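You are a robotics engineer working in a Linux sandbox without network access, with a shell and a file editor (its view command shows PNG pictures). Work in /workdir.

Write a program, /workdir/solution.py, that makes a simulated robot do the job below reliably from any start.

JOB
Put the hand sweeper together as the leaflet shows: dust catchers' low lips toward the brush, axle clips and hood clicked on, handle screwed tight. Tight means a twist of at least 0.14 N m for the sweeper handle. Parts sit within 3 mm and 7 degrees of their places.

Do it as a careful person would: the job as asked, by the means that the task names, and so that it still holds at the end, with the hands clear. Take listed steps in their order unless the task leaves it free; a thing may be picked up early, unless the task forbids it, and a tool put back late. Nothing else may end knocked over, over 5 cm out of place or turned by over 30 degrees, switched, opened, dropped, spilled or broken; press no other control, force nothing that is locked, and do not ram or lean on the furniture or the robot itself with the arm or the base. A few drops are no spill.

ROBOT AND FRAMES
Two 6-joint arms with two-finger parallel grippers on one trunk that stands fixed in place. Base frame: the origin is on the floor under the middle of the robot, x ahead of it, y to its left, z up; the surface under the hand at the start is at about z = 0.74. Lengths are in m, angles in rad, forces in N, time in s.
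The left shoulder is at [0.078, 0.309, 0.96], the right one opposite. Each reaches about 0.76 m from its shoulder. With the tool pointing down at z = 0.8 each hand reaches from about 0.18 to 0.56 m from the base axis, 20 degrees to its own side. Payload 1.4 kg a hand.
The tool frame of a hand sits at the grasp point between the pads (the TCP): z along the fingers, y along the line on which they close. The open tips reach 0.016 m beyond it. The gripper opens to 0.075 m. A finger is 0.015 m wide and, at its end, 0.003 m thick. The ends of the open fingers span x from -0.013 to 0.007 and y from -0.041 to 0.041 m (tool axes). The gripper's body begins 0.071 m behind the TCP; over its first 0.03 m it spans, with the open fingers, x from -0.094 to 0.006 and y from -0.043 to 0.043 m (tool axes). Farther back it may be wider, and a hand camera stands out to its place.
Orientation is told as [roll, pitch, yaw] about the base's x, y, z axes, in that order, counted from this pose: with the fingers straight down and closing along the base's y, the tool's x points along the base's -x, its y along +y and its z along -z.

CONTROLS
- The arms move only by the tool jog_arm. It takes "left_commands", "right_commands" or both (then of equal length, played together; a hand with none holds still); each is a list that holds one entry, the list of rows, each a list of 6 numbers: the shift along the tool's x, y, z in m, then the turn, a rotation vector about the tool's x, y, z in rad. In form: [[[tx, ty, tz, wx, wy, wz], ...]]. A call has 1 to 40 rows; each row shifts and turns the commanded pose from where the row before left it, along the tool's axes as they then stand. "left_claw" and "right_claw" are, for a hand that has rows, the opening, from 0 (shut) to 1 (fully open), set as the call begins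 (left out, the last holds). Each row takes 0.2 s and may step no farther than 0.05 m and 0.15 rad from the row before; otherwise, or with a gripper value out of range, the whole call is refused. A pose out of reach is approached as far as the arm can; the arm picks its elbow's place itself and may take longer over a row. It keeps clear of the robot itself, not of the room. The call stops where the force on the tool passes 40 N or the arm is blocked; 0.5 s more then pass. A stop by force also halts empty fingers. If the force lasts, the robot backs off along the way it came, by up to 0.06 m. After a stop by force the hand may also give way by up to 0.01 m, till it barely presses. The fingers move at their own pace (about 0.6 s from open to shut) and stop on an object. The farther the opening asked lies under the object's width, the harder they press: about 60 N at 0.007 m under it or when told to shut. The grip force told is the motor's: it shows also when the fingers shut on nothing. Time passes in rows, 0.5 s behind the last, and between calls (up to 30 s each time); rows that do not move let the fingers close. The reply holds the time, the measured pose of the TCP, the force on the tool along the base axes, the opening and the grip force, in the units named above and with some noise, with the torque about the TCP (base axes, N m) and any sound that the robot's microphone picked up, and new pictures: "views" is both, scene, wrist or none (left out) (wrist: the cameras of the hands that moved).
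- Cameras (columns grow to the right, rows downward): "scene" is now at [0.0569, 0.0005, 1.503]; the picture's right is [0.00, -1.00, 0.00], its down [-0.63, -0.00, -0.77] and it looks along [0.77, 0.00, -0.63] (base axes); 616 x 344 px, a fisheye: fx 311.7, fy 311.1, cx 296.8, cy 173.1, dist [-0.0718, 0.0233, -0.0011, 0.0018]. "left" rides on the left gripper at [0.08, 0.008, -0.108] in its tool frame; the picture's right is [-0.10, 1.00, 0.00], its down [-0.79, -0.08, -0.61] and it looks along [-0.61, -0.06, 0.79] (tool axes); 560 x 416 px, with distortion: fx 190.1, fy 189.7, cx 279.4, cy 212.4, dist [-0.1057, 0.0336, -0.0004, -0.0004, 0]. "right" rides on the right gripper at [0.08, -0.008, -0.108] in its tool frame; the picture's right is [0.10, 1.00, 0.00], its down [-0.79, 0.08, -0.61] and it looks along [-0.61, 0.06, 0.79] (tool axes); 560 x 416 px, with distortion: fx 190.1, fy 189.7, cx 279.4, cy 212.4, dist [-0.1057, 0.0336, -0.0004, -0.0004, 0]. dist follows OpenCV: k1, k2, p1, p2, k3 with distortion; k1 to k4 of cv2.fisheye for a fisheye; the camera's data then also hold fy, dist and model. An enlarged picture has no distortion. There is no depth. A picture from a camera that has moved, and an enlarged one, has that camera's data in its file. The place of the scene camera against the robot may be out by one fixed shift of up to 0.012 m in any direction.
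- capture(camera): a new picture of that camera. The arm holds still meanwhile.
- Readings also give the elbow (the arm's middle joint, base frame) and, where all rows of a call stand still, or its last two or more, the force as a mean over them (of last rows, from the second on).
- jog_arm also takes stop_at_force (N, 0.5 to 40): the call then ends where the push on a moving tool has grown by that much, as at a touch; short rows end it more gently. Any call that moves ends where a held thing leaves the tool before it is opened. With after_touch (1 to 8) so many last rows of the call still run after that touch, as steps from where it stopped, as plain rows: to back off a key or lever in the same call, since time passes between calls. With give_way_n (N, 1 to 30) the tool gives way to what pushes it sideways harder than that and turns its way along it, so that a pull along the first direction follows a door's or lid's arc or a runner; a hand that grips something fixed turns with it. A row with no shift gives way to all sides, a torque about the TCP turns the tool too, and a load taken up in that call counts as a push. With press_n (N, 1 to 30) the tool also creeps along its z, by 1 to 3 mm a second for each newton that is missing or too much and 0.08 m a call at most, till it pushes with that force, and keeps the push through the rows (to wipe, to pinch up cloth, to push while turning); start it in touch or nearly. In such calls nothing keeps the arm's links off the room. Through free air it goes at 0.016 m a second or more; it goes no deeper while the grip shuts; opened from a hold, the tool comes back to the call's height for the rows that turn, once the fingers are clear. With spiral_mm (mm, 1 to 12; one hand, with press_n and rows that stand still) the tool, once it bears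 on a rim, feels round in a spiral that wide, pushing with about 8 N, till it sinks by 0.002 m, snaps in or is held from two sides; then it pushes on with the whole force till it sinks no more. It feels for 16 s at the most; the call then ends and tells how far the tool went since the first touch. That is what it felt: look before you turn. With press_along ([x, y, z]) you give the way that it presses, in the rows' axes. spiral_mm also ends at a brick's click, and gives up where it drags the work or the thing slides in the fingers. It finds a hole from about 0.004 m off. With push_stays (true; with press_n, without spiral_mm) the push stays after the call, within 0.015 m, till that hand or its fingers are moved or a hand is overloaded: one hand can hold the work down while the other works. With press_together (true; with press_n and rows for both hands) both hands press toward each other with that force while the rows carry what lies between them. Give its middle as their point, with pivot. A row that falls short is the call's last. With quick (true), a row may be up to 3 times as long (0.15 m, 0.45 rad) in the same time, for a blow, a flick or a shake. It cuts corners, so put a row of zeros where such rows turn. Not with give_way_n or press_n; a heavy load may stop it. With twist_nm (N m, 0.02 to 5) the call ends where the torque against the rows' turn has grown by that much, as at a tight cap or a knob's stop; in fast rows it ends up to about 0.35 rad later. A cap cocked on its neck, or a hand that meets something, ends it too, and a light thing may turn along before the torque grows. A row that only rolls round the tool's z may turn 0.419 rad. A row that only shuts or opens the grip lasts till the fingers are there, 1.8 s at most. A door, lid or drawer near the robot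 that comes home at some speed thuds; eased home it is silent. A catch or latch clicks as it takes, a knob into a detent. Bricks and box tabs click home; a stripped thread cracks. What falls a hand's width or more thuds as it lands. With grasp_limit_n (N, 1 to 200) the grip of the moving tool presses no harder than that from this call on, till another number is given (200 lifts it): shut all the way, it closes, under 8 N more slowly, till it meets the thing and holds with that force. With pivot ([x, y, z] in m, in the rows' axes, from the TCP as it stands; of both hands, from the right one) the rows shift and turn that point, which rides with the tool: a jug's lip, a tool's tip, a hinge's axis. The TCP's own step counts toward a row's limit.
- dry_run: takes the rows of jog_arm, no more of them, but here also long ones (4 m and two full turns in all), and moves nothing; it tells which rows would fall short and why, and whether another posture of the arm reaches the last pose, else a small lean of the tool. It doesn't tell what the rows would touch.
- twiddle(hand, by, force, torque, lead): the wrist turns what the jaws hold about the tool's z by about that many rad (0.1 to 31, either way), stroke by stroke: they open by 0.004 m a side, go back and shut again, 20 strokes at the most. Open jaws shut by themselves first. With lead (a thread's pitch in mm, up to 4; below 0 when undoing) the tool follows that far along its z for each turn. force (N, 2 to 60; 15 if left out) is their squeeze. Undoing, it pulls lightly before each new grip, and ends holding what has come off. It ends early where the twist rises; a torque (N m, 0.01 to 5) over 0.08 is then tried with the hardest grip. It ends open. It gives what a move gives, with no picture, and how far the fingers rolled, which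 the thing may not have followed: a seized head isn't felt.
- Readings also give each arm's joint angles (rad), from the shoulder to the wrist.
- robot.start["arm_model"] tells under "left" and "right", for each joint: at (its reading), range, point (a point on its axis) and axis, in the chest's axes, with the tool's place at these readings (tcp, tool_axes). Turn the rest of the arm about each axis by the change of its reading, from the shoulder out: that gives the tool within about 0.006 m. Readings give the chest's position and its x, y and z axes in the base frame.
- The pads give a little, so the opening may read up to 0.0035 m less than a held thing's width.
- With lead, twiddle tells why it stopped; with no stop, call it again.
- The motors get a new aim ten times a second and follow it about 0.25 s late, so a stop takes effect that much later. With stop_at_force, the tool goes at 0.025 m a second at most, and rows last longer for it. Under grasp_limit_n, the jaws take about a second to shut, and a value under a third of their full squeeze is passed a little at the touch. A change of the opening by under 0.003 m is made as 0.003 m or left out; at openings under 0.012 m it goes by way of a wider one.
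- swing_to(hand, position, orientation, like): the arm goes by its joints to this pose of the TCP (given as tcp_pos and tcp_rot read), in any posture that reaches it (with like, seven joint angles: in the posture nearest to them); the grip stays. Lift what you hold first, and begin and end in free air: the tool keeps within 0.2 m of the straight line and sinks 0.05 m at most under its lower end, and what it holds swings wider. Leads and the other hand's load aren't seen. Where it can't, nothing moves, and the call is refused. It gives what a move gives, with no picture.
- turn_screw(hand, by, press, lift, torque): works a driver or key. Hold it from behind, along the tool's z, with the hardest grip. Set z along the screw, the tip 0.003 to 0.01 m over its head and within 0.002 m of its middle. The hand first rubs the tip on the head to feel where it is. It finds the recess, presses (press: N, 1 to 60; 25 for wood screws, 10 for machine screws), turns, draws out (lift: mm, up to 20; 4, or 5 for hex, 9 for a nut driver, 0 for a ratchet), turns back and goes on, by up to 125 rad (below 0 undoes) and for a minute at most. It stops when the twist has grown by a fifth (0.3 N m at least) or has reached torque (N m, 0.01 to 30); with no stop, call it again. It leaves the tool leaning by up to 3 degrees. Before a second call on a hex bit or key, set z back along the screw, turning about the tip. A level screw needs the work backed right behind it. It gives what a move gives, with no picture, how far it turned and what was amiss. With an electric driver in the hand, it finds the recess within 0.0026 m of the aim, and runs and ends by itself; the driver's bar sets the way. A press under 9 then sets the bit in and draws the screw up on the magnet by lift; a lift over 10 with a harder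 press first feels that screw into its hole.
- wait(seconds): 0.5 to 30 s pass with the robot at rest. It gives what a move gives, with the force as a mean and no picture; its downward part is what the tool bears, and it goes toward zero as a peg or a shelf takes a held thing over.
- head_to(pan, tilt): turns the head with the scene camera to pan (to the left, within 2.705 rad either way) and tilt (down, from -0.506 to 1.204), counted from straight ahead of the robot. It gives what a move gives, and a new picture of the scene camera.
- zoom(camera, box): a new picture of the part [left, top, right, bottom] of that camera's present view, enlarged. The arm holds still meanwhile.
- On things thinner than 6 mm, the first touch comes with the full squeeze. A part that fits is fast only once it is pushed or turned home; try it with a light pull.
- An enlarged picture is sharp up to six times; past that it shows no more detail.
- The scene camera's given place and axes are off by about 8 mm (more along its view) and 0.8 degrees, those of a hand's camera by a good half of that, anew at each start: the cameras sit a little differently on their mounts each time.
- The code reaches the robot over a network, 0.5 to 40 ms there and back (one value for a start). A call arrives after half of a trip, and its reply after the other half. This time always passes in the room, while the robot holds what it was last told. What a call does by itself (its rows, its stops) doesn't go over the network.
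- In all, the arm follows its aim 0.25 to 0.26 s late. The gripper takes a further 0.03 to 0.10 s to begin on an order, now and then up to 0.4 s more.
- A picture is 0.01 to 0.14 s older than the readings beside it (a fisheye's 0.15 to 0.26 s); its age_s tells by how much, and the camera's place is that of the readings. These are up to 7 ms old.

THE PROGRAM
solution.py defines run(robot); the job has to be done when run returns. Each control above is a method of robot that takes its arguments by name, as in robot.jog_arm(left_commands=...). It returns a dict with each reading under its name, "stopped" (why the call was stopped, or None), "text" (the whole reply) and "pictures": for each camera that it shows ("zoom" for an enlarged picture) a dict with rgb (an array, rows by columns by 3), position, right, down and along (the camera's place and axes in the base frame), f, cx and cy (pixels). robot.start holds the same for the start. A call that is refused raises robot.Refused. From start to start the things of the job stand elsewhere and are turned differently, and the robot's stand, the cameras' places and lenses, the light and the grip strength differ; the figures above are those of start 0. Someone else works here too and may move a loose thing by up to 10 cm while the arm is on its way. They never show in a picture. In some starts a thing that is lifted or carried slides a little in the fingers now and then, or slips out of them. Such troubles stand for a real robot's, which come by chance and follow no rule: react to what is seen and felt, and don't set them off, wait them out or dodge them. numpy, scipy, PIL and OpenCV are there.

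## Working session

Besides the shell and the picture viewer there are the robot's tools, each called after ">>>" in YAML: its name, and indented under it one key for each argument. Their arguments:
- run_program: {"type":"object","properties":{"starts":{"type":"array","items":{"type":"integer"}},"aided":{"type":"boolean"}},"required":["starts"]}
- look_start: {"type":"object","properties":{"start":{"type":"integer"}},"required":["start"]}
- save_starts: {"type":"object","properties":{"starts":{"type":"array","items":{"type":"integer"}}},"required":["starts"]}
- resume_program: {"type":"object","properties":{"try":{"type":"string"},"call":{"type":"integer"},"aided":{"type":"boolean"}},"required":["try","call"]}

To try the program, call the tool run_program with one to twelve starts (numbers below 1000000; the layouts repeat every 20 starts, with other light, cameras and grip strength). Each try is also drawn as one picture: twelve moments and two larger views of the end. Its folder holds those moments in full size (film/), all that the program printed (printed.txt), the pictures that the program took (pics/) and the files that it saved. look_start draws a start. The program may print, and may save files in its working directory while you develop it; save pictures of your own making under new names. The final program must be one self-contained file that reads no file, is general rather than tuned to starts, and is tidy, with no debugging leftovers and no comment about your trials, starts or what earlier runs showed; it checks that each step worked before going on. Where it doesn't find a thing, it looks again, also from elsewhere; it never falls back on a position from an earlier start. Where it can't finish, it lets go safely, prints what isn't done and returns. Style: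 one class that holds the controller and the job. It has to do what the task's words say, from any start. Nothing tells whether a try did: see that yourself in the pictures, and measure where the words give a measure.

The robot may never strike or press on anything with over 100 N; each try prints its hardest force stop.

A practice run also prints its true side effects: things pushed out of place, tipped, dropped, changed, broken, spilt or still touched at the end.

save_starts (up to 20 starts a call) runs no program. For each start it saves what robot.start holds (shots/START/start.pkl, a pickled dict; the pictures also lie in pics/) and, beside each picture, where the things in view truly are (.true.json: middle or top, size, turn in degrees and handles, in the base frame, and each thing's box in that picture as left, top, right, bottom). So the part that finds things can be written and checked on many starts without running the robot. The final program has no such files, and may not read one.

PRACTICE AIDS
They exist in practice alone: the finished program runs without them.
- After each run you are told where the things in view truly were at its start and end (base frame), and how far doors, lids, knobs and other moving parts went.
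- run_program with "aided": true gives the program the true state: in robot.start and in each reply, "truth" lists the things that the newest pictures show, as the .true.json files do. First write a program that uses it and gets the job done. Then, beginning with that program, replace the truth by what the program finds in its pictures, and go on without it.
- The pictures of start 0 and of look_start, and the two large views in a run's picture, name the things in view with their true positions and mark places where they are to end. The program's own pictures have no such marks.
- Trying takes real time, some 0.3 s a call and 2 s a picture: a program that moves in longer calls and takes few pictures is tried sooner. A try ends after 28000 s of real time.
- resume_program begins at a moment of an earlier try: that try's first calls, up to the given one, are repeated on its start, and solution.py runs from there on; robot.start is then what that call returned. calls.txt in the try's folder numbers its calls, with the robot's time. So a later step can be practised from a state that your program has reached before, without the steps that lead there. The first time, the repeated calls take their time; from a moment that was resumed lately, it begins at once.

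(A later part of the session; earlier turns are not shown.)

```bash
cd /workdir && wc -l src/*.py dev/*.py && cat src/d_job.py | sed -n 1,420p
```

```text
   177 src/a_geom.py
   292 src/b_model.py
   351 src/c_vision.py
   846 src/d_job.py
    61 dev/base.py
    48 dev/bundle.py
    29 dev/cams.py
    39 dev/cover.py
    48 dev/ctl.py
    11 dev/draw.py
    25 dev/e1.py
    36 dev/e2.py
    35 dev/e3.py
    22 dev/e4.py
     8 dev/env.py
   192 dev/harness.py
    60 dev/hbundle.py
     8 dev/mont.py
    36 dev/off.py
    69 dev/pmodel.py
    14 dev/rect.py
    27 dev/shapefit.py
     6 dev/sub.py
     2 dev/t1.py
     7 dev/t2.py
    41 dev/t3.py
    21 dev/t4.py
    21 dev/t5.py
    25 dev/t6.py
    16 dev/tiletest.py
     6 dev/tr2.py
     6 dev/trace.py
    12 dev/why.py
    13 dev/x1.py
  2610 total
# ---------------------------------------------------------------- the job

WRIST_BOX = (160, 80, 400, 260)
FINGER_BOX = (160, 150, 400, 328)
MEETING = (410, 0, 865)
REST = {'left': (230, 480, 990), 'right': (260, -345, 985)}
TIGHT = 0.14
FREE_TWIST = 0.07
THREAD_PUSH = 2.5
THREAD_SQUEEZE = 22
PULLING_PUSH = 3
PULLING_COST = 32
MOST_SETBACKS = 8
ENOUGH_EDGES = 70
SURROUNDINGS = shape([box((205, 400), (-900, 900), (-40, 400), UNKNOWN),
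                      box((-400, 400), (-900, -560), (-40, 900), UNKNOWN)])


class Setback(Exception):
    """A step didn't come out as it should."""


def holds(arm, hold):
    """Whether the fingers are as far apart as on a part in this hold."""
    return max(hold.width - 4.5, 0.3 * hold.width) < arm.opening < hold.width + 1.5


def sits(sort, place, seat):
    """Whether a part in this pose lies in a seat, any way round that looks the same."""
    misses = (gap(seat, upright(sort, place @ twin, seat[:3, 2])) for twin in sort.twins)
    return any(norm(miss[:3]) < 2.7 and norm(miss[3:]) < 6 for miss in misses)


class SweeperJob:
    """Puts the sweeper together, steering each hand by what its own camera sees."""

    def __init__(self, robot):
        self.robot = robot
        self.board = pose((470, 120, 749))
        self.doubt = np.diag(np.r_[10, 10, 4, 0.3, 0.3, 1, np.tile(np.radians([0.8, 1, 1.5, 2, 2, 2]), 2)] ** 2)
        self.left, self.right = self.arms = [
            SimpleNamespace(side=side, slots=slice(first, first + 6), offsets=np.zeros(6), lead=np.zeros(6),
                            lags=np.array([-FRICTION, FRICTION]), joints=np.zeros(6), load=None, push=0,
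                            parked=False, astray=False, unsure=False, unseen=0)
            for side, first in (('left', 6), ('right', 12))]
        self.read(robot.start)
        for arm in self.arms:
            arm.aim, arm.goal, arm.seen_at = arm.told, arm.joints, arm.joints
            arm.lens = view_of(robot.start['pictures'][arm.side])
            arm.mount = arm.told_mount = inverse(arm.told) @ arm.lens.told
        self.ground = SimpleNamespace(form=board_shape(), pose=pose())
        self.frame = SimpleNamespace(form=frame_shape(), pose=pose(NEST))
        stands = ([(WHEEL, stand) for stand in WHEEL_STANDS] + [(COMB, stand) for stand in COMB_STANDS]
                  + [(ROLLER, ROLLER_STAND), (HANDLE, HANDLE_STAND)])
        self.parts = [SimpleNamespace(kind=sort, form=sort.form, pose=stand and pose(stand), goal=None,
                                      stands=bool(stand), failed=collections.Counter())
                      for sort, stand in stands + [(sort, None) for sort in (HOOD, CATCHER, CATCHER, CLIP, CLIP)]]

    # ------------------------------------------------------------ moving

    def read(self, reply):
        self.heard = reply.get('heard') or ''
        for arm in self.arms:
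            axes = Rotation.from_euler('xyz', reply[arm.side + '_tcp_rot']).as_matrix() @ DOWN
            arm.opening = reply[arm.side + '_gripper_width'] * 1000
            arm.angles = reply[arm.side + '_joint angles']
            arm.twist = reply[arm.side + '_wrist_torque'][2]
            arm.force = np.array(reply.get(arm.side + '_mean force', reply[arm.side + '_ft_force']))
            self.note_pose(arm, pose(np.array(reply[arm.side + '_tcp_pos']) * 1000, axes))

    def note_pose(self, arm, told):
        swing, arm.told, arm.joints = arm.joints[0], told, joints_of(arm.side, told)[0]
        arm.joints[0] = np.clip(swing, arm.joints[0] - BACKLASH, arm.joints[0] + BACKLASH)
        if arm.load:
            arm.load.pose = self.where(arm) @ arm.grip

    def where(self, arm, joints=None):
        """The tool's true pose over the board, for joint angles as the motors tell them."""
        return inverse(self.board) @ tool_of(arm.side, (arm.joints if joints is None else joints) + arm.offsets)

    def joints_for(self, arm, tool):
        return joints_of(arm.side, self.board @ tool)[0] - arm.offsets

    def send(self, arm, aims, opening=None, **options):
        """Lead the commanded pose through the joint angles in aims."""
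        rows = []
        for joints in aims:
            whole = gap(arm.aim, tool_of(arm.side, np.clip(joints, JOINT_LOW, JOINT_HIGH)))
            count = int(max(norm(whole[:3]) / 48, norm(whole[3:]) / 8.3)) + 1
            for _ in range(count):
                after = turned(shifted(arm.aim, whole[:3] / count), whole[3:] / count)
                step, arm.aim = screw_of(inverse(arm.aim) @ after), after
                rows.append([*step[:3] / 1000, *np.radians(step[3:])])
        if opening is not None:
            options[arm.side + '_claw'] = float(np.clip(opening / 75, 0, 1))
        for first in range(0, len(rows), 40):
            reply = self.robot.jog_arm(**{arm.side + '_commands': [rows[first:first + 40]]}, **options)
            self.read(reply)
            trouble = reply['stopped'] or next((reply[key] for key in reply if 'out of reach' in key), None)
            if trouble:
                arm.aim, arm.goal, arm.lead, arm.astray = arm.told, arm.joints, np.zeros(6), True
                raise Setback(f'the {arm.side} arm stopped: {trouble}')

    def bearing(self, arm):
        """What the aim needs on top to bear the load's weight and to push down as wanted."""
        point, weight = (arm.grip[:3, 3], arm.load.kind.weight) if arm.load else (PAD, 0)
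        return give(arm.side, arm.goal, point, weight - arm.push) if weight or arm.push else 0

    def drive(self, arm, path, pace=1.0, free=True, **options):
        """Ease along a path of joint angles, leading each joint by its friction, which free moves tell."""
        path, arm.parked = np.array([arm.goal] + list(path)), False
        tools = [tool_of(arm.side, joints) for joints in path]
        steps = np.array([gap(a, b) for a, b in zip(tools, tools[1:])])
        lengths = np.maximum(np.linalg.norm(steps[:, :3], axis=1) / 42, np.linalg.norm(steps[:, 3:], axis=1) / 7.5)
        marks = np.r_[0, np.cumsum(lengths + 1e-6)]
        count = int(marks[-1] * 1.57 / pace) + 1
        aims = []
        for mark in marks[-1] * (1 - np.cos(np.pi * np.arange(1, count + 1) / count)) / 2:
            joints = np.array([np.interp(mark, marks, column) for column in path.T])
            arm.lead = np.clip(arm.lead + 4 * (joints - arm.goal), *arm.lags)
            arm.goal = joints
            aims.append(joints + arm.lead + self.bearing(arm))
        self.send(arm, aims, **options)
        if free:
            steady = (arm.lags == arm.lead) & ((path[-1] - path[max(len(path) - 3, 0)]) * [[-1], [1]] > 0.015)
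            arm.lags = arm.lags + 0.25 * steady * np.clip(arm.goal - arm.joints, -0.008, 0.008)

    def line(self, arm, start, end):
        """Joint angles along the straight way between two tool poses."""
        first, last = self.joints_for(arm, start), self.joints_for(arm, end)
        count = int(max(norm(end[:3, 3] - start[:3, 3]) / 15, np.abs(last - first).max() / 0.1)) + 1
        path = []
        for share in np.arange(1, count + 1) / count:
            axes = self.where(arm, first + share * (last - first))[:3, :3]
            path.append(self.joints_for(arm, pose(start[:3, 3] + share * (end[:3, 3] - start[:3, 3]), axes)))
        return path

    def move(self, arm, tool, pace=0.2, **options):
        self.drive(arm, self.line(arm, self.where(arm, arm.goal), tool), pace, **options)

    def shift(self, arm, way, pace=0.2):
        self.move(arm, shifted(self.where(arm, arm.goal), way), pace, free=False)

    def square_up(self, arm, within):
        """Coax the joints that move the tool sideways through their friction; the wrist's steps are the finest."""
        wanted, table = self.where(arm, arm.goal), self.sensitivity(arm)[:, arm.slots]
        measure = np.array([np.r_[unit(table[:3, 0]), 0, 0, 0], np.r_[0, 0, 0, 1.3 * Z]])
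        for _ in range(5):
            reached = np.where(SIDEWAYS, arm.joints, arm.goal)
            miss, error = measure @ gap(self.where(arm, reached), wanted), arm.goal - reached
            if abs(error[0]) < 0.004:
                if np.abs(miss).max() < within:
                    break
                error = np.r_[0, 0, 0, 0, np.linalg.solve(measure @ table[:, 4:], miss)]
            way, lag = np.sign(error), np.where(error > 0, arm.lags[1], arm.lags[0])
            lead = way * np.maximum(way * arm.lead + 0.002, way * lag - 0.001)
            arm.lead = np.where(np.abs(error) > 0.0012, lead, np.where(SIDEWAYS, arm.lags.mean(0), arm.lead))
            arm.goal = reached + error
            self.send(arm, [arm.goal + arm.lead + self.bearing(arm)])
        arm.goal = np.where(SIDEWAYS, arm.joints, arm.goal)
        arm.lead = np.where(SIDEWAYS, arm.lags.mean(0), arm.lead)

    def lower(self, arm, tool, pace=0.1):
        """Go steadily to a pose straight below (or above), leaving the sideways joints as they are."""
        path = self.line(arm, self.where(arm, arm.goal), tool)
        self.drive(arm, np.where(SIDEWAYS, arm.goal, path), pace, free=False)

    def approach(self, arm, tool, within, pace=0.3):
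        self.move(arm, tool, pace)
        self.square_up(arm, within)

    def set_jaws(self, arm, opening, rows=3, **options):
        self.send(arm, [joints_of(arm.side, arm.aim)[0]] * rows, opening, **options)

    def travel(self, arm, tool, **options):
        """Up, across just above whatever is in the way, and down to a tool pose."""
        start = self.where(arm, arm.goal)
        opening = max(arm.opening, options.get('opening', 0))
        wanted = min(22, self.room(arm, start, opening, 25) + 25) if norm(gap(start, tool)[:3]) < 30 else 22
        for height in np.arange(min(start[2, 3], tool[2, 3]), 260, 15):
            a, b = (shifted(end, Z * max(height - end[2, 3], 0)) for end in (start, tool))
            across = self.line(arm, a, b)
            if all(self.room(arm, self.where(arm, joints), opening, 25) > wanted
                   for joints in [self.joints_for(arm, a)] + across):
                break
        self.drive(arm, self.line(arm, start, a) + across + self.line(arm, b, tool), **options)

    def park(self, arm):
        """Take a hand out of the way. After a stop, this also makes its commanded pose known again."""
        if not arm.parked:
            self.travel(arm, inverse(self.board) @ pose(REST[arm.side], DOWN))
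        if arm.astray:
            self.read(self.robot.swing_to(hand=arm.side, position=[value / 1000 for value in REST[arm.side]],
                                          orientation=[0, 0, 0], like=list(arm.angles)))
            arm.aim, arm.goal, arm.lead = pose(REST[arm.side], DOWN), arm.joints, np.zeros(6)
        arm.parked, arm.astray = True, False

    def room(self, arm, tool, opening, far=8, alone=False):
        """How near the hand, with its load, would come to the things on the board."""
        centres, radii = hand_balls(round(opening))
        if arm.load:
            centres = np.r_[centres, carry(arm.grip, arm.load.form.dots)]
            radii = np.r_[radii, np.zeros(len(arm.load.form.dots))]
        other = self.other(arm)
        bodies = self.bodies(arm.load, other.load) if alone else self.bodies(arm.load) + [self.hand(other)]
        return clearance(bodies, carry(tool, centres), radii, far)

    def other(self, arm):
        return self.right if arm is self.left else self.left

    # ------------------------------------------------------------ seeing

    def bodies(self, *without):
        return [(thing.form, thing.pose) for thing in [self.ground, self.frame] + self.parts
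                if thing.pose is not None and all(thing is not other for other in without)]

    def hand(self, arm):
        return hand_shape(round(arm.opening, 1)), self.where(arm)

    def hands(self):
        return [self.hand(arm) for arm in self.arms]

    def picture(self, camera, frame=None):
        if frame is None:
            return view_of(self.robot.capture(camera=camera)['pictures'][camera])
        return view_of(self.robot.zoom(camera=camera, box=[float(edge) for edge in frame])['pictures']['zoom'])

    def find_mount(self, arm):
        """Where the hand's camera really sits, from the look of the fingers."""
        self.set_jaws(arm, 70)
        view = self.picture(arm.side, FINGER_BOX)
        view.pose = arm.mount
        fit = wide_fit(view, [(hand_shape(round(arm.opening, 1)), pose())], [], arm.mount, [4, 4, 8, .3, .3, .3])
        arm.mount = inverse(fit.motion) @ arm.mount
        return fit

    def survey(self, first=False):
        """Enlarged views of both halves of the board from the head, with the hands out of the way."""
        for arm in self.arms:
            self.park(arm)
        whole = view_of(self.robot.head_to(pan=0.25, tilt=1.0)['pictures']['scene'])
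        whole.pose, whole.hidden_by = inverse(self.board) @ whole.told, self.hands()
        fit = wide_fit(whole, self.bodies(), [], pose(), [45, 45, 5, .7, .7, 3] if first else [12, 12, 12, .7, .7, 1])
        if fit.share < 0.5:
            raise Setback('the work board is not in sight')
        whole.pose = inverse(fit.motion) @ whole.pose
        if first:
            seen, eye = whole.told @ inverse(whole.pose), whole.told[:3, 3]
            place = eye + (seen[:3, 3] - eye) * (self.board[2, 3] - eye[2]) / (seen[2, 3] - eye[2])
            self.board = pose((place + seen[:3, 3]) / 2 * [1, 1, 0] + self.board[2, 3] * Z, turn(turn_of(seen) * Z))
        views = []
        for middle in pixels_of(whole, [(0, 230, 0), (0, -210, 0)]):
            view = self.picture('scene', np.r_[middle - 92, np.minimum(middle + 92, whole.size)])
            axes = whole.pose[:3, :3] @ whole.told[:3, :3].T @ view.told[:3, :3]
            view.pose, view.hidden_by = pose(whole.pose[:3, 3], axes), self.hands()
            fit = wide_fit(view, self.bodies(), [], pose(), [5, 5, 8, .7, .7, .7])
            view.pose = inverse(fit.motion) @ view.pose
            views.append(view)
        return views

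    def scout(self, arm, far, aside):
        """A view from a hand's camera, held high over its own side of the board."""
        self.park(self.other(arm))
        self.travel(arm, pose((far, aside if arm is self.left else -aside, 170), turn(-30 * Y) @ DOWN))
        return self.look(arm)

    def spot_missing(self, views):
        for part in self.parts:
            if part.pose is None:
                fits = [fit for view in views for fit in [spot(view, part.kind, self.bodies())] if fit]
                fit = max(fits, key=lambda fit: fit.worth, default=None)
                if fit and fit.share > 0.5 and fit.count > 25:
                    part.pose = fit.pose

    def sensitivity(self, arm):
        """How the tool's true pose changes with the board's pose and the joints' offsets."""
        tool, table = self.where(arm), np.zeros((6, 18))
        table[:, :6] = np.transpose([gap(tool, screw(nudge) @ tool) for nudge in np.eye(6) * 1e-3]) * 1e3
        table[:, arm.slots] = np.transpose([gap(tool, self.where(arm, arm.joints + nudge))
                                            for nudge in np.eye(6) * 1e-5]) * 1e5
        return table

    def framing(self, arm, part):
        """The part of a hand camera's picture that holds the fingertips, their surroundings and a part."""
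        local = carry(inverse(self.where(arm) @ arm.mount) @ part.pose, part.form.dots)
        pixels = to_pixels(arm.lens, local[local[:, 2] > 0.4 * np.linalg.norm(local, axis=1)])
        pixels = np.r_[pixels - 25, pixels + 25, np.reshape(WRIST_BOX, (2, 2))].clip(0, arm.lens.size)
        return np.r_[pixels.min(0), pixels.max(0)]

    def look(self, arm, part=None):
        """A picture from a hand's camera, enlarged round a part if one is given, that tells where the hand is."""
        view = self.picture(arm.side, part and self.framing(arm, part))
        self.note_pose(arm, view.told @ inverse(arm.told_mount))
        drift = np.zeros(18)
        drift[:3] = 0.4
        drift[arm.slots] = np.minimum(0.002 + 0.01 * np.abs(arm.joints - arm.seen_at).max(), 0.007)
        self.doubt, arm.seen_at = self.doubt + np.diag(drift ** 2), arm.joints
        view.sure = self.take_bearings(arm, view) or bool(part and self.take_bearings(arm, self.picture(arm.side)))
        view.pose, view.hidden_by = self.where(arm) @ arm.mount, self.hands()
        return view

    def take_bearings(self, arm, view):
        """Correct the board's pose and the joints' offsets by the fixed things in a view (a Kalman step)."""
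        table, tool = self.sensitivity(arm), self.where(arm)
        view.pose, view.hidden_by = tool @ arm.mount, self.hands()
        marks = [self.ground, self.frame] + [part for part in self.parts
                                             if part.goal is not None and part.kind.spin is None]
        fit = None
        for more in (0, 1, 3):
            doubt = self.doubt + np.diag(np.r_[np.full(3, 3.0), 0, 0, 0.3, np.full(12, 0.005)] * more) ** 2
            trial = wide_fit(view, [(mark.form, mark.pose) for mark in marks], self.bodies(*marks), pose(tool[:3, 3]),
                             1.2 * np.sqrt(np.diag(table @ doubt @ table.T)))
            if not fit or trial.share > fit.share + 0.06:
                fit, before = trial, doubt
            if fit.share > 0.66 or fit.count < ENOUGH_EDGES / 2:
                break
        if fit.share < 0.55 or fit.count < ENOUGH_EDGES:
            return False
        noise = fit.doubt + np.diag([0.1, 0.1, 0.1, 0.05, 0.05, 0.05]) ** 2
        gain, so_far = before @ table.T @ np.linalg.inv(table @ before @ table.T + noise), np.zeros(18)
        for _ in range(3):
            step = gain @ (gap(self.where(arm), inverse(fit.motion) @ tool) + table @ so_far) - so_far
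            self.board, so_far = self.board @ inverse(screw(step[:6])), so_far + step
            for each in self.arms:
                each.offsets = each.offsets + step[each.slots]
        self.doubt = before - gain @ table @ before
        for each in self.arms:
            self.note_pose(each, each.told)
        return True

    def refit(self, view, part, shift, tilt):
        """Measure a part's pose anew. Tells whether it was seen."""
        shift, tilt = ((1.2, 1, 0.2), 0.2) if part.stands else (shift, tilt)
        fit = fit_part(view, part.kind, part.pose, self.bodies(part), shift, tilt)
        seen = fit.share > 0.52 and fit.count > 20
        if seen:
            part.pose = fit.pose
        return seen

    def find_again(self, view, part):
        """Measure a loose part whose pose is only roughly known, or find where it has gone to."""
        if part.stands and self.refit(view, part, 0, 0):
            return
        sort, bodies, part.stands = part.kind, self.bodies(part), False
        fits = [fit_loose(view, sort, part.pose, bodies, 4)]
        if fits[0].share < 0.75 or fits[0].count < 30:
            fits += filter(None, [spot(view, sort, bodies)])
        best = max(fits, key=lambda fit: fit.worth)
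        twins = sorted([best.pose, best.pose @ HALF_TURN], key=lambda twin: norm(gap(part.pose, twin)[3:]))
        twins = twins if sort is CATCHER else twins[:1]
        best = max((fit_loose(view, sort, twin, bodies, 2) for twin in twins), key=lambda fit: fit.worth)
        if best.share < 0.55 or best.count < 25:
            part.pose = None
            raise Setback(f'the {sort.name} is not where it was')
        part.pose = best.pose

    def refit_frame(self, view):
        """The frame has a little play in its nest, and takes the fitted parts along."""
        fitted = [part for part in self.parts if part.goal is not None]
        rigid = [self.frame] + [part for part in fitted if part.kind.clicks]
        fit = fine_fit([view], [(thing.form, thing.pose) for thing in rigid], self.bodies(*rigid), self.frame.pose,
                       [0.7, 0.7, 0.4, 0.05, 0.05, 0.25], reaches=(4, 2))
        if fit.share > 0.5:
            for thing in [self.frame] + fitted:
                thing.pose = fit.motion @ thing.pose

    def refit_load(self, view, arm, slack=1.0):
        """Measure how the hand holds its load, which may have slid or swung between the pads."""
        part, pad, best = arm.load, shifted(self.where(arm), self.where(arm)[:3, :3] @ PAD), None
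        for wide in (slack, 4):
            spread = np.minimum(wide * np.array([1.5, 0.6, 1.5, 1, 3, 1]), [9, 1, 9, 1.5, 20, 1.5])
            fit = wide_fit(view, [(part.form, part.pose)], self.bodies(part), pad, spread)
            if not best or fit.share > best.share + 0.08:
                best = fit
            if best.share > 0.62:
                break
        seen = best.share > 0.38 and best.count > 15
        if seen:
            part.pose = upright(part.kind, best.motion @ part.pose, part.pose[:3, 2])
            arm.grip = inverse(self.where(arm)) @ part.pose
        return seen

    # ------------------------------------------------------------ planning

    def strain(self, arm, tool):
        """How near a tool pose lies to the end of the arm's range: 0 well within, over 5 beyond it."""
        joints, stretch = joints_of(arm.side, self.board @ tool)
        spare = np.minimum(joints - arm.offsets - JOINT_LOW, JOINT_HIGH - joints + arm.offsets)
        spare[2] = 1 if stretch > 200 else 0
        camera = carry(self.board @ tool, (100, 0, -120))
        return max((stretch - 470) / 7.5, (0.25 - spare.min()) * 28,
                   ((186 if camera[2] < 890 else 140) - camera[0]) / 2.5, 0)

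    def ways(self, part, place, pairs):
        """Those (arm, hold) pairs with which a part can be taken from or put at a pose, each with its cost."""
        found, bodies = [], self.bodies(part) + [(SURROUNDINGS, pose())]
        for arm, hold in pairs:
            tool, lenient = place @ hold.tool, 1.0 * (arm.load is part)
            if (place[:3, :3] @ hold.way)[2] > -0.4:
                continue
            strain = max(self.strain(arm, shifted(tool, up * Z)) for up in (0, 30))
            if strain < 5 + lenient:
                centres, radii = hand_balls(round(hold.width + JAW_PLAY))
                room = clearance(bodies, carry(tool, centres[~TIPS]), radii[~TIPS], 8)
                tips = clearance(bodies, carry(tool, centres[TIPS]) + 3 * Z, radii[TIPS], 8)
                if room > 1.5 - 1.5 * lenient and tips > 1.8 - 1.5 * lenient:
                    cost = (hold.cost + strain + strain ** 2 / 5 + max(8 - room, 0) + 2 * max(3.5 - tips, 0)
                            + part.failed[id(hold)])
                    found.append(SimpleNamespace(arm=arm, hold=hold, place=place, cost=cost))
        return found

    def meeting(self, part, giver, taker):
        """The cost and the pose in the air at which a part can go from one hand to the other, or None."""
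        centres, radii = hand_balls(round(taker.hold.width + JAW_PLAY))
        hand = hand_shape(round(giver.hold.width + JAW_PLAY)), giver.hold.tool
        if clearance([hand], carry(taker.hold.tool, centres), radii) < 9:
            return None
        left, right = (way.hold.tool[:3, 2] for way in sorted((giver, taker), key=lambda way: way.arm.side))
        across, up = unit(right - left), -unit(right + left)
        axes, choices = np.array([np.cross(across, up), across, up]), []
```

```bash
cd /workdir && sed -n 420,846p src/d_job.py
```

```text
        axes, choices = np.array([np.cross(across, up), across, up]), []
        for pitch, yaw, roll in itertools.product((-40, -20, 0), (-25, 0, 25), (-15, 0, 15)):
            place = inverse(self.board) @ pose(MEETING, turn(yaw * Z) @ turn(pitch * Y) @ turn(roll * X) @ axes)
            strain = sum(self.strain(way.arm, shifted(place @ way.hold.tool, -back * place[:3, :3] @ way.hold.way))
                         for way in (giver, taker) for back in (0, 50))
            choices.append((strain + (abs(pitch + 20) + abs(yaw) + abs(roll)) / 40, place))
        for cost, place in sorted(choices, key=lambda choice: choice[0])[:4]:
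            if cost < 6 and all(self.room(way.arm, place @ way.hold.tool, 60, 20, alone=True) > 15
                                for way in (giver, taker)):
                return cost, place
        return None

    def route(self, part, starts, ends):
        """The cheapest way from one of starts to one of ends, by one hand or from hand to hand, or None."""
        routes = [SimpleNamespace(cost=start.cost + end.cost, first=start, then='put', place=end.place)
                  for start in starts for end in ends if start.arm is end.arm and start.hold is end.hold]
        pairs = sorted(((start.cost + end.cost + 8, start, end) for start in starts for end in ends
                        if start.arm is not end.arm), key=lambda pair: pair[0])
        for cost, start, end in pairs[:60]:
            if any(route.cost < cost for route in routes):
                break
            met = self.meeting(part, start, end)
            if met:
                routes.append(SimpleNamespace(cost=cost + met[0], first=start, then='pass', place=met[1], taker=end))
        return min(routes, key=lambda route: route.cost, default=None)

    def free_places(self, part, lies):
        """Poses in which a part can be laid on the bare board, the nearest first."""
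        found = []
        for lie in lies:
            for yaw in range(0, 360, 30):
                for x, y in itertools.product(range(-120, 121, 40), range(-360, 361, 36)):
                    place = shifted(turned(lie, yaw * Z), (x, y, 0))
                    found.append((norm(place[:2, 3] - part.pose[:2, 3]) + 2 * abs(x + 60), yaw, place))
        bodies, used = self.bodies(part), collections.Counter()
        for _, yaw, place in sorted(found, key=lambda item: item[0]):
            feet = carry(place, part.form.dots) * [1, 1, 0] + 12 * Z
            slot = yaw, round(place[2, 1]), round(place[1, 3] / 150)
            if (not used[slot] and (np.abs(feet[:, :2]) < (158, 400)).all()
                    and clearance(bodies, feet, np.full(len(feet), 10.0), 1) > 0):
                used[slot] += 1
                yield place

    def way_to_pull(self, part):
        """The easiest way to get the shut fingertips onto the middle of a part, or None."""
        over = shifted(part.pose @ pose(part.form.middle), 100 * Z)[:3, 3]
        touch, pairs = over - Z * min(cast([(part.form, part.pose)], over, -Z[None])[0][0], 100), []
        bodies, dots = self.bodies(part), carry(part.pose, part.form.dots) + 3 * Z
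        strokes = [length * turn(yaw * Z) @ -X for length in (45, 30, 18) for yaw in (0, -35, 35, -70, 70)]
        stroke = max(strokes, key=lambda stroke: -stroke[0] * (0.2 + 0.8 * all(
            clearance(bodies, dots + share * stroke, np.zeros(len(dots)), 1) > 0 for share in (0.3, 0.6, 1))))
        for arm, aside, tilt, roll in itertools.product(self.arms, (-20, 0, 20), (25, 35, 45, 52), range(-90, 91, 45)):
            out = unit((touch - carry(inverse(self.board), first_joint(arm.side))) * [1, 1, 0])
            axes = turn((math.degrees(math.atan2(out[1], out[0])) + aside) * Z) @ turn(-tilt * Y) @ turn(roll * Z) @ DOWN
            tool = pose(touch + Z * (np.abs(axes[2, :2]) @ [FINGER_FRONT, FINGER_CUTS[0, 2]]) - 16 * axes[:, 2], axes)
            pairs.append((arm, SimpleNamespace(tool=inverse(part.pose) @ tool, way=-part.pose[2, :3], width=-JAW_PLAY,
                                               cost=(tilt + abs(aside)) / 30, stroke=stroke)))
        return min(self.ways(part, part.pose, pairs), key=lambda way: way.cost, default=None)

    def plan(self, part, goal):
        """The cheapest route of a part to its goal, if need be with a stop on the board."""
        sort = part.kind
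        pairs = [(arm, hold) for arm in self.arms for hold in sort.holds]
        held = [(arm, SimpleNamespace(**{**vars(arm.hold), 'tool': inverse(arm.grip)}))
                for arm in self.arms if arm.load is part]
        starts = [SimpleNamespace(arm=arm, hold=hold, cost=0) for arm, hold in held] or [
            way for twin in (sort.twins if sort.spin == 2 else [pose()])
            for way in self.ways(part, part.pose @ twin, pairs)]
        place = shifted(self.frame.pose @ goal, sort.drop * Z)
        ends = [end for twin in sort.twins
                for end in self.ways(part, place @ twin, [pair for pair in pairs + held if pair[1].final])]
        routes = list(filter(None, [self.route(part, starts, ends)]))
        if starts and not (routes and routes[0].cost < 25):
            for place in itertools.islice(self.free_places(part, sort.flat), 80):
                lay = min(((start.cost + way.cost, start) for start in starts
                           for way in self.ways(part, place, [(start.arm, start.hold)])),
                          key=lambda pair: pair[0], default=None)
                onward = lay and self.route(part, self.ways(part, place, pairs), ends)
                if onward:
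                    routes.append(SimpleNamespace(cost=lay[0] + onward.cost + 10, first=lay[1], then='lay', place=place))
                if len(routes) > 8:
                    break
        if not (held or part.stands or any(route.cost < PULLING_COST for route in routes)):
            routes += [SimpleNamespace(cost=PULLING_COST + way.cost, first=way, then='pull', place=part.pose)
                       for way in filter(None, [self.way_to_pull(part)])]
        return min(routes, key=lambda route: route.cost, default=None)

    # ------------------------------------------------------------ handling

    def close_in(self, arm, part, hold):
        """Bring the open fingers round a part by sight."""
        self.park(self.other(arm))
        opening, planned = hold.width + JAW_PLAY, part.pose
        tool, table = part.pose @ hold.tool, self.sensitivity(arm)[:3]
        wary = 3 * math.sqrt(np.trace(table @ self.doubt @ table.T))
        above = shifted(tool, -20 * part.pose[:3, :3] @ hold.way + 25 * Z)
        while self.room(arm, above, opening, 60, alone=True) < min(wary + 12, 45) and above[2, 3] < 200:
            above = shifted(above, 10 * Z)
        self.travel(arm, above, opening=opening)
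        self.find_again(self.look(arm, part), part)
        part.pose = upright(part.kind, part.pose, planned[:3, 2])
        moved_by = gap(planned, part.pose)
        if norm(moved_by[:3]) > 15 or norm(moved_by[3:]) > 12:
            raise Setback(f'the {part.kind.name} lies otherwise than it seemed')
        for _ in range(3):
            back = -24 * part.pose[:3, :3] @ hold.way
            self.move(arm, shifted(part.pose @ hold.tool, back), 0.5)
            view = self.look(arm, part)
            if not self.refit(view, part, 2, 2):
                self.find_again(view, part)
            part.pose = upright(part.kind, part.pose, planned[:3, 2])
            if norm(gap(self.where(arm), shifted(part.pose @ hold.tool, back))[:3]) < 4:
                break
        self.move(arm, part.pose @ hold.tool, 0.15, free=False)
        part.failed[id(hold)] += 2
        if gap(self.where(arm), part.pose @ hold.tool)[2] < -3:
            self.shift(arm, back)
            raise Setback(f'the fingers do not get down to the {part.kind.name}')

    def pick(self, arm, part, hold):
        self.close_in(arm, part, hold)
        self.grip(arm, part, hold, part.pose)
        self.shift(arm, 30 * Z)
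        self.check_load(arm, self.look(arm, part), 2)

    def pull(self, arm, part, hold):
        """Press the shut fingertips on a part and draw it nearer."""
        self.close_in(arm, part, hold)
        arm.push = PULLING_PUSH
        self.drive(arm, [arm.goal], free=False)
        self.shift(arm, hold.stroke, 0.15)
        arm.push, part.pose = 0, shifted(part.pose, 0.8 * hold.stroke)
        self.shift(arm, 40 * Z)
        self.find_again(self.look(arm, part), part)

    def grip(self, arm, part, hold, place):
        """Shut the fingers on a part. They centre it and square it to themselves."""
        grip = inverse(self.where(arm)) @ place
        self.set_jaws(arm, 0, grasp_limit_n=200)
        if not holds(arm, hold):
            self.set_jaws(arm, hold.width + JAW_PLAY)
            self.shift(arm, -35 * place[:3, :3] @ hold.way)
            raise Setback(f'the fingers missed the {part.kind.name}')
        closing, pad = grip[:3, :3] @ hold.tool[:3, 1], carry(grip @ hold.tool, PAD)
        arm.grip = shifted(turned(grip, np.degrees(np.cross(closing, Y)), pad), -pad[1] * Y)
        arm.load, arm.hold, arm.unseen, part.goal, part.stands = part, hold, 0, None, False
        self.note_pose(arm, arm.told)

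    def check_load(self, arm, view, slack=1.0):
        """See and feel that the load is still there."""
        arm.unseen = 0 if holds(arm, arm.hold) and self.refit_load(view, arm, slack) else arm.unseen + 1
        if not holds(arm, arm.hold) or arm.unseen > 2:
            arm.unsure = True
            raise Setback(f'the {arm.load.kind.name} is not in the fingers as it was')

    def let_go(self, arm, play=9):
        """Take the strain off the joints, then open the fingers."""
        arm.load, arm.push, arm.goal, arm.lead = None, 0, arm.joints, np.zeros(6)
        self.send(arm, [joints_of(arm.side, arm.told)[0]])
        self.set_jaws(arm, max(arm.hold.width + play, 13), 2)

    def hand_over(self, giver, place, taker, hold):
        """Hold the load up for the other hand, which closes in on it by sight."""
        part = giver.load
        self.travel(giver, place @ inverse(giver.grip), pace=0.7)
        self.check_load(giver, self.look(giver, part))
        self.travel(taker, shifted(part.pose @ hold.tool, -75 * part.pose[:3, :3] @ hold.way),
                    opening=hold.width + JAW_PLAY)
        error = np.eye(4)
        for spread, back in ((5, 26), (2, 22), (1.5, 0)):
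            view = self.look(taker, part)
            fit = fit_part(view, part.kind, error @ part.pose, self.bodies(part), spread, spread)
            if fit.share < 0.5:
                raise Setback(f'the {taker.side} hand does not see the {part.kind.name}')
            error = fit.pose @ inverse(part.pose)
            self.move(taker, shifted(fit.pose @ hold.tool, -back * fit.pose[:3, :3] @ hold.way), 0.4 if back else 0.15)
        self.grip(taker, part, hold, fit.pose)
        self.let_go(giver, JAW_PLAY)
        self.shift(giver, -60 * part.pose[:3, :3] @ giver.hold.way, 0.4)
        self.park(giver)
        self.check_load(taker, self.look(taker, part), 2)

    def lay_down(self, arm, place):
        part = arm.load
        self.travel(arm, shifted(place, 25 * Z) @ inverse(arm.grip), pace=0.7)
        self.check_load(arm, self.look(arm, part))
        self.move(arm, shifted(place, -Z) @ inverse(arm.grip), 0.15, free=False)
        self.let_go(arm)
        part.pose = place
        self.shift(arm, 35 * Z)

    def line_up(self, arm, goal, height):
        """Hold the load over a pose in the frame, by sight."""
        for _ in range(4):
            self.approach(arm, shifted(self.frame.pose @ goal, height * Z) @ inverse(arm.grip), 0.4)
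            thought = arm.load.pose
            view = self.look(arm, arm.load)
            self.refit_frame(view)
            self.check_load(arm, view, 0.5)
            if view.sure and norm(gap(thought, arm.load.pose)[:2]) < 1:
                break
        if not view.sure:
            raise Setback('the frame is not seen well enough')
        self.approach(arm, shifted(self.frame.pose @ goal, (height - 1) * Z) @ inverse(arm.grip), 0.4)

    def jiggle(self, arm):
        middle, path = self.where(arm, arm.goal), []
        for way in (Y, -Y, X, -X):
            path += [self.joints_for(arm, shifted(middle, 4 * way)), arm.goal]
        self.drive(arm, path, 0.045, free=False)

    def sink(self, arm, place):
        """Lower the load into the frame in stages, jiggling it where it catches. Tells whether it got there."""
        sort = arm.load.kind
        self.lower(arm, shifted(place, (sort.entry - 1) * Z) @ inverse(arm.grip))
        place = shifted(place, np.clip(place[:3, 3] - arm.load.pose[:3, 3], -1.5, 1.5) * [0.8, 0.8, 0])
        for height in [*np.arange(sort.entry - 8, sort.drop + 2, -11), sort.drop - 3]:
            self.lower(arm, shifted(place, height * Z) @ inverse(arm.grip))
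            if sort is HANDLE:
                arm.push = THREAD_PUSH
                self.drive(arm, [arm.goal], free=False)
            deep_enough = place[2, 3] + max(height + 3.5, sort.drop + 2.5)
            if arm.load.pose[2, 3] > deep_enough:
                self.jiggle(arm)
                if arm.load.pose[2, 3] > deep_enough:
                    return False
        return holds(arm, arm.hold)

    def press(self, arm):
        """Push the load straight down, harder and harder, till it clicks. Tells whether it did."""
        start, per_newton = arm.joints, give(arm.side, arm.joints, arm.grip[:3, 3], -1)
        push, clicked = 8.0, False
        while not clicked and push < 55 and norm(arm.force) < 37:
            push += min(6, 38.5 - norm(arm.force))
            self.send(arm, [start + push * per_newton] * 2)
            clicked = 'snap' in self.heard or 'click' in self.heard
        self.send(arm, [start + share * push * per_newton for share in (0.6, 0.3, 0.1, 0)])
        arm.goal, arm.lead = start, np.zeros(6)
        return clicked

    def swing(self, arm, tool, yaws, pace):
        """Take the hand round the boss, through a tool pose turned by each of yaws."""
        path = [self.joints_for(arm, turned(tool, yaw * Z, self.frame.pose[:3, 3])) for yaw in yaws]
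        self.drive(arm, path, pace, free=False)

    def put(self, arm, place, goal):
        """Bring the load to its place in the frame, let go, and see that it sits."""
        part, sort = arm.load, arm.load.kind
        seat = inverse(self.frame.pose) @ shifted(place, -sort.drop * Z)
        self.travel(arm, shifted(self.frame.pose @ seat, (sort.entry + 20) * Z) @ inverse(arm.grip), pace=0.7)
        self.check_load(arm, self.look(arm, part))
        for aside in np.array([0 * X, 0 * X, X, -X, Y, -Y]) * 1.3:
            self.line_up(arm, shifted(seat, aside), sort.entry + 10)
            if self.sink(arm, self.frame.pose @ shifted(seat, aside)) and (not sort.clicks or self.press(arm)):
                break
            arm.push = 0
            self.lower(arm, shifted(self.frame.pose @ seat, (sort.entry + 20) * Z) @ inverse(arm.grip), 0.2)
        else:
            arm.unsure = True
            raise Setback(f'the {sort.name} catches on the frame')
        if sort is HANDLE:
            self.swing(arm, self.where(arm, arm.goal), range(-5, -31, -5), 0.5)
        self.let_go(arm)
        part.pose, part.goal = shifted(self.frame.pose @ seat, sort.drop * Z * (sort is HANDLE)), goal
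        self.shift(arm, -45 * self.where(arm)[:3, 2] if sort is HANDLE else 25 * Z)
        self.check_seat(self.look(arm, part), part)

    def check_seat(self, view, part):
        """See that a fitted part sits in its place; if not, it counts as loose again."""
        near, far = (fit_part(view, part.kind, part.pose, self.bodies(part), *spread) for spread in ((0.7, 1), (4, 6)))
        best = far if far.share > near.share + 0.12 else near
        if best is near and near.share > 0.6 and part.kind is CATCHER:
            part.pose = shifted(part.pose, np.clip(gap(part.pose, near.pose)[:3], -1.1, 1.1) * [0.5, 1, 0])
        elif best.share < 0.3 or not sits(part.kind, best.pose, part.pose):
            seat, goal, part.pose, part.goal = part.pose, part.goal, best.pose, None
            self.find_again(view, part)
            if not sits(part.kind, part.pose, seat):
                raise Setback(f'the {part.kind.name} does not sit in its place')
            part.pose, part.goal = seat, goal

    def advance(self, sort, goal):
        """The next step in taking a part of this kind to a goal in the frame. Tells whether it is there."""
        loose = [arm.load for arm in self.arms if arm.load] or [
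            part for part in self.parts if part.kind is sort and part.goal is None and part.pose is not None]
        routes = [(route, part) for part in loose[:2] for route in [self.plan(part, goal)] if route]
        if not routes:
            for arm in self.arms:
                arm.unsure = bool(arm.load)
            for part in loose:
                part.pose = part.pose if part.stands or any(arm.load is part for arm in self.arms) else None
            raise Setback(f'no {sort.name} is found within reach')
        route, part = min(routes, key=lambda pair: pair[0].cost)
        arm = route.first.arm
        if route.then == 'pull':
            self.pull(arm, part, route.first.hold)
        elif arm.load is None:
            part.pose = route.first.place
            self.pick(arm, part, route.first.hold)
        elif route.then == 'pass':
            self.hand_over(arm, route.place, route.taker.arm, route.taker.hold)
        elif route.then == 'lay':
            self.lay_down(arm, route.place)
        else:
            self.put(arm, route.place, goal)
        return part.goal is goal

    def widest_stroke(self, part):
        """The arm, the hold and the yaws, clockwise from above, of the widest easy stroke on the standing handle."""
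        yaws, choices = np.arange(170, -171, -10), []
        for arm, hold in itertools.product(self.arms, [hold for hold in HANDLE.holds if hold.final]):
            costs = [min([way.cost for way in self.ways(part, shifted(self.frame.pose @ part.goal, 3 * Z)
                                                        @ pose(axes=turn(yaw * Z)), [(arm, hold)])], default=99)
                     for yaw in yaws]
            choices += [(max(costs[first:first + count]) - 0.8 * count, arm, hold, yaws[first:first + count])
                        for count in range(3, 14) for first in range(len(yaws) - count)]
        cost, *stroke = min(choices, key=lambda choice: choice[0])
        if cost > 50:
            raise Setback('no hand can turn the handle')
        return stroke

    def tighten(self, part):
        """Screw the handle down stroke by stroke, with a grip that slips at a safe twist. Tells whether it is tight."""
        arm, hold, yaws = self.widest_stroke(part)
        arm.hold = hold
        self.park(self.other(arm))
        tool = shifted(self.frame.pose @ part.goal, 3 * Z) @ arm.hold.tool
        first = turned(tool, yaws[0] * Z, self.frame.pose[:3, 3])
        self.travel(arm, shifted(first, -55 * first[:3, 2]), opening=arm.hold.width + JAW_PLAY)
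        for back in (25, 0):
            self.look(arm, part)
            self.move(arm, shifted(first, -back * first[:3, 2]), 0.3)
        squeeze, stiff = THREAD_SQUEEZE, 0
        for _ in range(1800 // (yaws[0] - yaws[-1])):
            self.set_jaws(arm, 0, 1, grasp_limit_n=squeeze)
            if not holds(arm, arm.hold):
                raise Setback('the fingers missed the handle')
            arm.push = THREAD_PUSH
            self.swing(arm, tool, yaws[1:], 0.9)
            twist = arm.twist
            self.let_go(arm, JAW_PLAY)
            seen = self.refit(self.look(arm, part), part, (0.5, 0.5, 2), 0.5)
            height = (inverse(self.frame.pose @ part.goal) @ part.pose)[2, 3]
            stiff = stiff + 1 if twist > TIGHT + FREE_TWIST else 0
            if twist > 2 * TIGHT + FREE_TWIST and (height < 1.2 if seen else stiff > 1):
                self.shift(arm, -55 * self.where(arm)[:3, 2], 0.4)
                return True
            if stiff or seen and height < 0.3:
                squeeze = min(squeeze + 7, THREAD_SQUEEZE + 14)
            self.swing(arm, tool, yaws[-2::-1], 1.2)
        raise Setback('the handle does not come tight')

    def recover(self):
        """Get back to a known state: empty hands clear, a doubtful load put down, and lost parts found."""
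        for arm in self.arms:
            arm.push = 0
            if arm.load and (arm.unsure or not holds(arm, arm.hold)):
                part, arm.unsure = arm.load, False
                if arm.opening > 1:
                    self.set_down(arm)
                arm.load, part.pose = None, None
        for arm in self.arms:
            if not arm.parked and (arm.astray or not arm.load):
                self.shift(arm, 40 * (Z if arm.load else -self.where(arm)[:3, 2]), 0.4)
                self.park(arm)
        if any(part.pose is None for part in self.parts) and not any(arm.load for arm in self.arms):
            self.spot_missing(self.survey())

    def set_down(self, arm):
        """Lower a load onto the bare board, as it would lie or else as it hangs, and let go."""
        part, hold = arm.load, SimpleNamespace(**{**vars(arm.hold), 'tool': inverse(arm.grip)})
        hanging = shifted(pose(axes=part.pose[:3, :3]), -Z * (part.form.dots @ part.pose[2, :3]).min())
        for lies in (part.kind.flat, [hanging]):
            for place in self.free_places(part, lies):
                if self.ways(part, place, [(arm, hold)]):
                    self.travel(arm, shifted(place, 40 * Z) @ hold.tool, pace=0.7)
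                    self.move(arm, place @ hold.tool, 0.15, free=False)
                    self.let_go(arm, 20)
                    self.shift(arm, 40 * Z)
                    return
        raise Setback(f'there is no place to put the {part.kind.name} down')

    def insist(self, step, *details):
        """Repeat a step till it tells that it is done, recovering from setbacks."""
        setbacks, shaken = 0, False
        for _ in range(30):
            try:
                if shaken:
                    self.recover()
                shaken = False
                if step(*details):
                    return
            except Setback:
                setbacks, shaken = setbacks + 1, True
                if setbacks > MOST_SETBACKS:
                    raise
        raise Setback('the steps lead nowhere')

    def get_ready(self):
        self.spot_missing(self.survey(first=True))
        for arm in self.arms:
            self.find_mount(arm)
        for arm in (self.right, self.left):
            self.scout(arm, 50, 190)
        return True

    def assemble(self):
        for sort in LEAFLET:
            for goal in sort.goals:
                if not any(part.goal is goal for part in self.parts):
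                    self.insist(self.advance, sort, goal)
        self.insist(self.tighten, next(part for part in self.parts if part.kind is HANDLE))

    def run(self):
        try:
            self.insist(self.get_ready)
            self.assemble()
            print('The sweeper is put together.')
        except (Setback, self.robot.Refused) as trouble:
            left = [part.kind.name for part in self.parts if part.goal is None] or ['tightening the handle']
            print(f"Not done: {', '.join(left)} ({trouble}).")
        for arm in self.arms:
            try:
                if arm.load:
                    self.set_down(arm)
                self.park(arm)
            except (Setback, self.robot.Refused) as trouble:
                print(f'The {arm.side} hand is not clear: {trouble}.')
```

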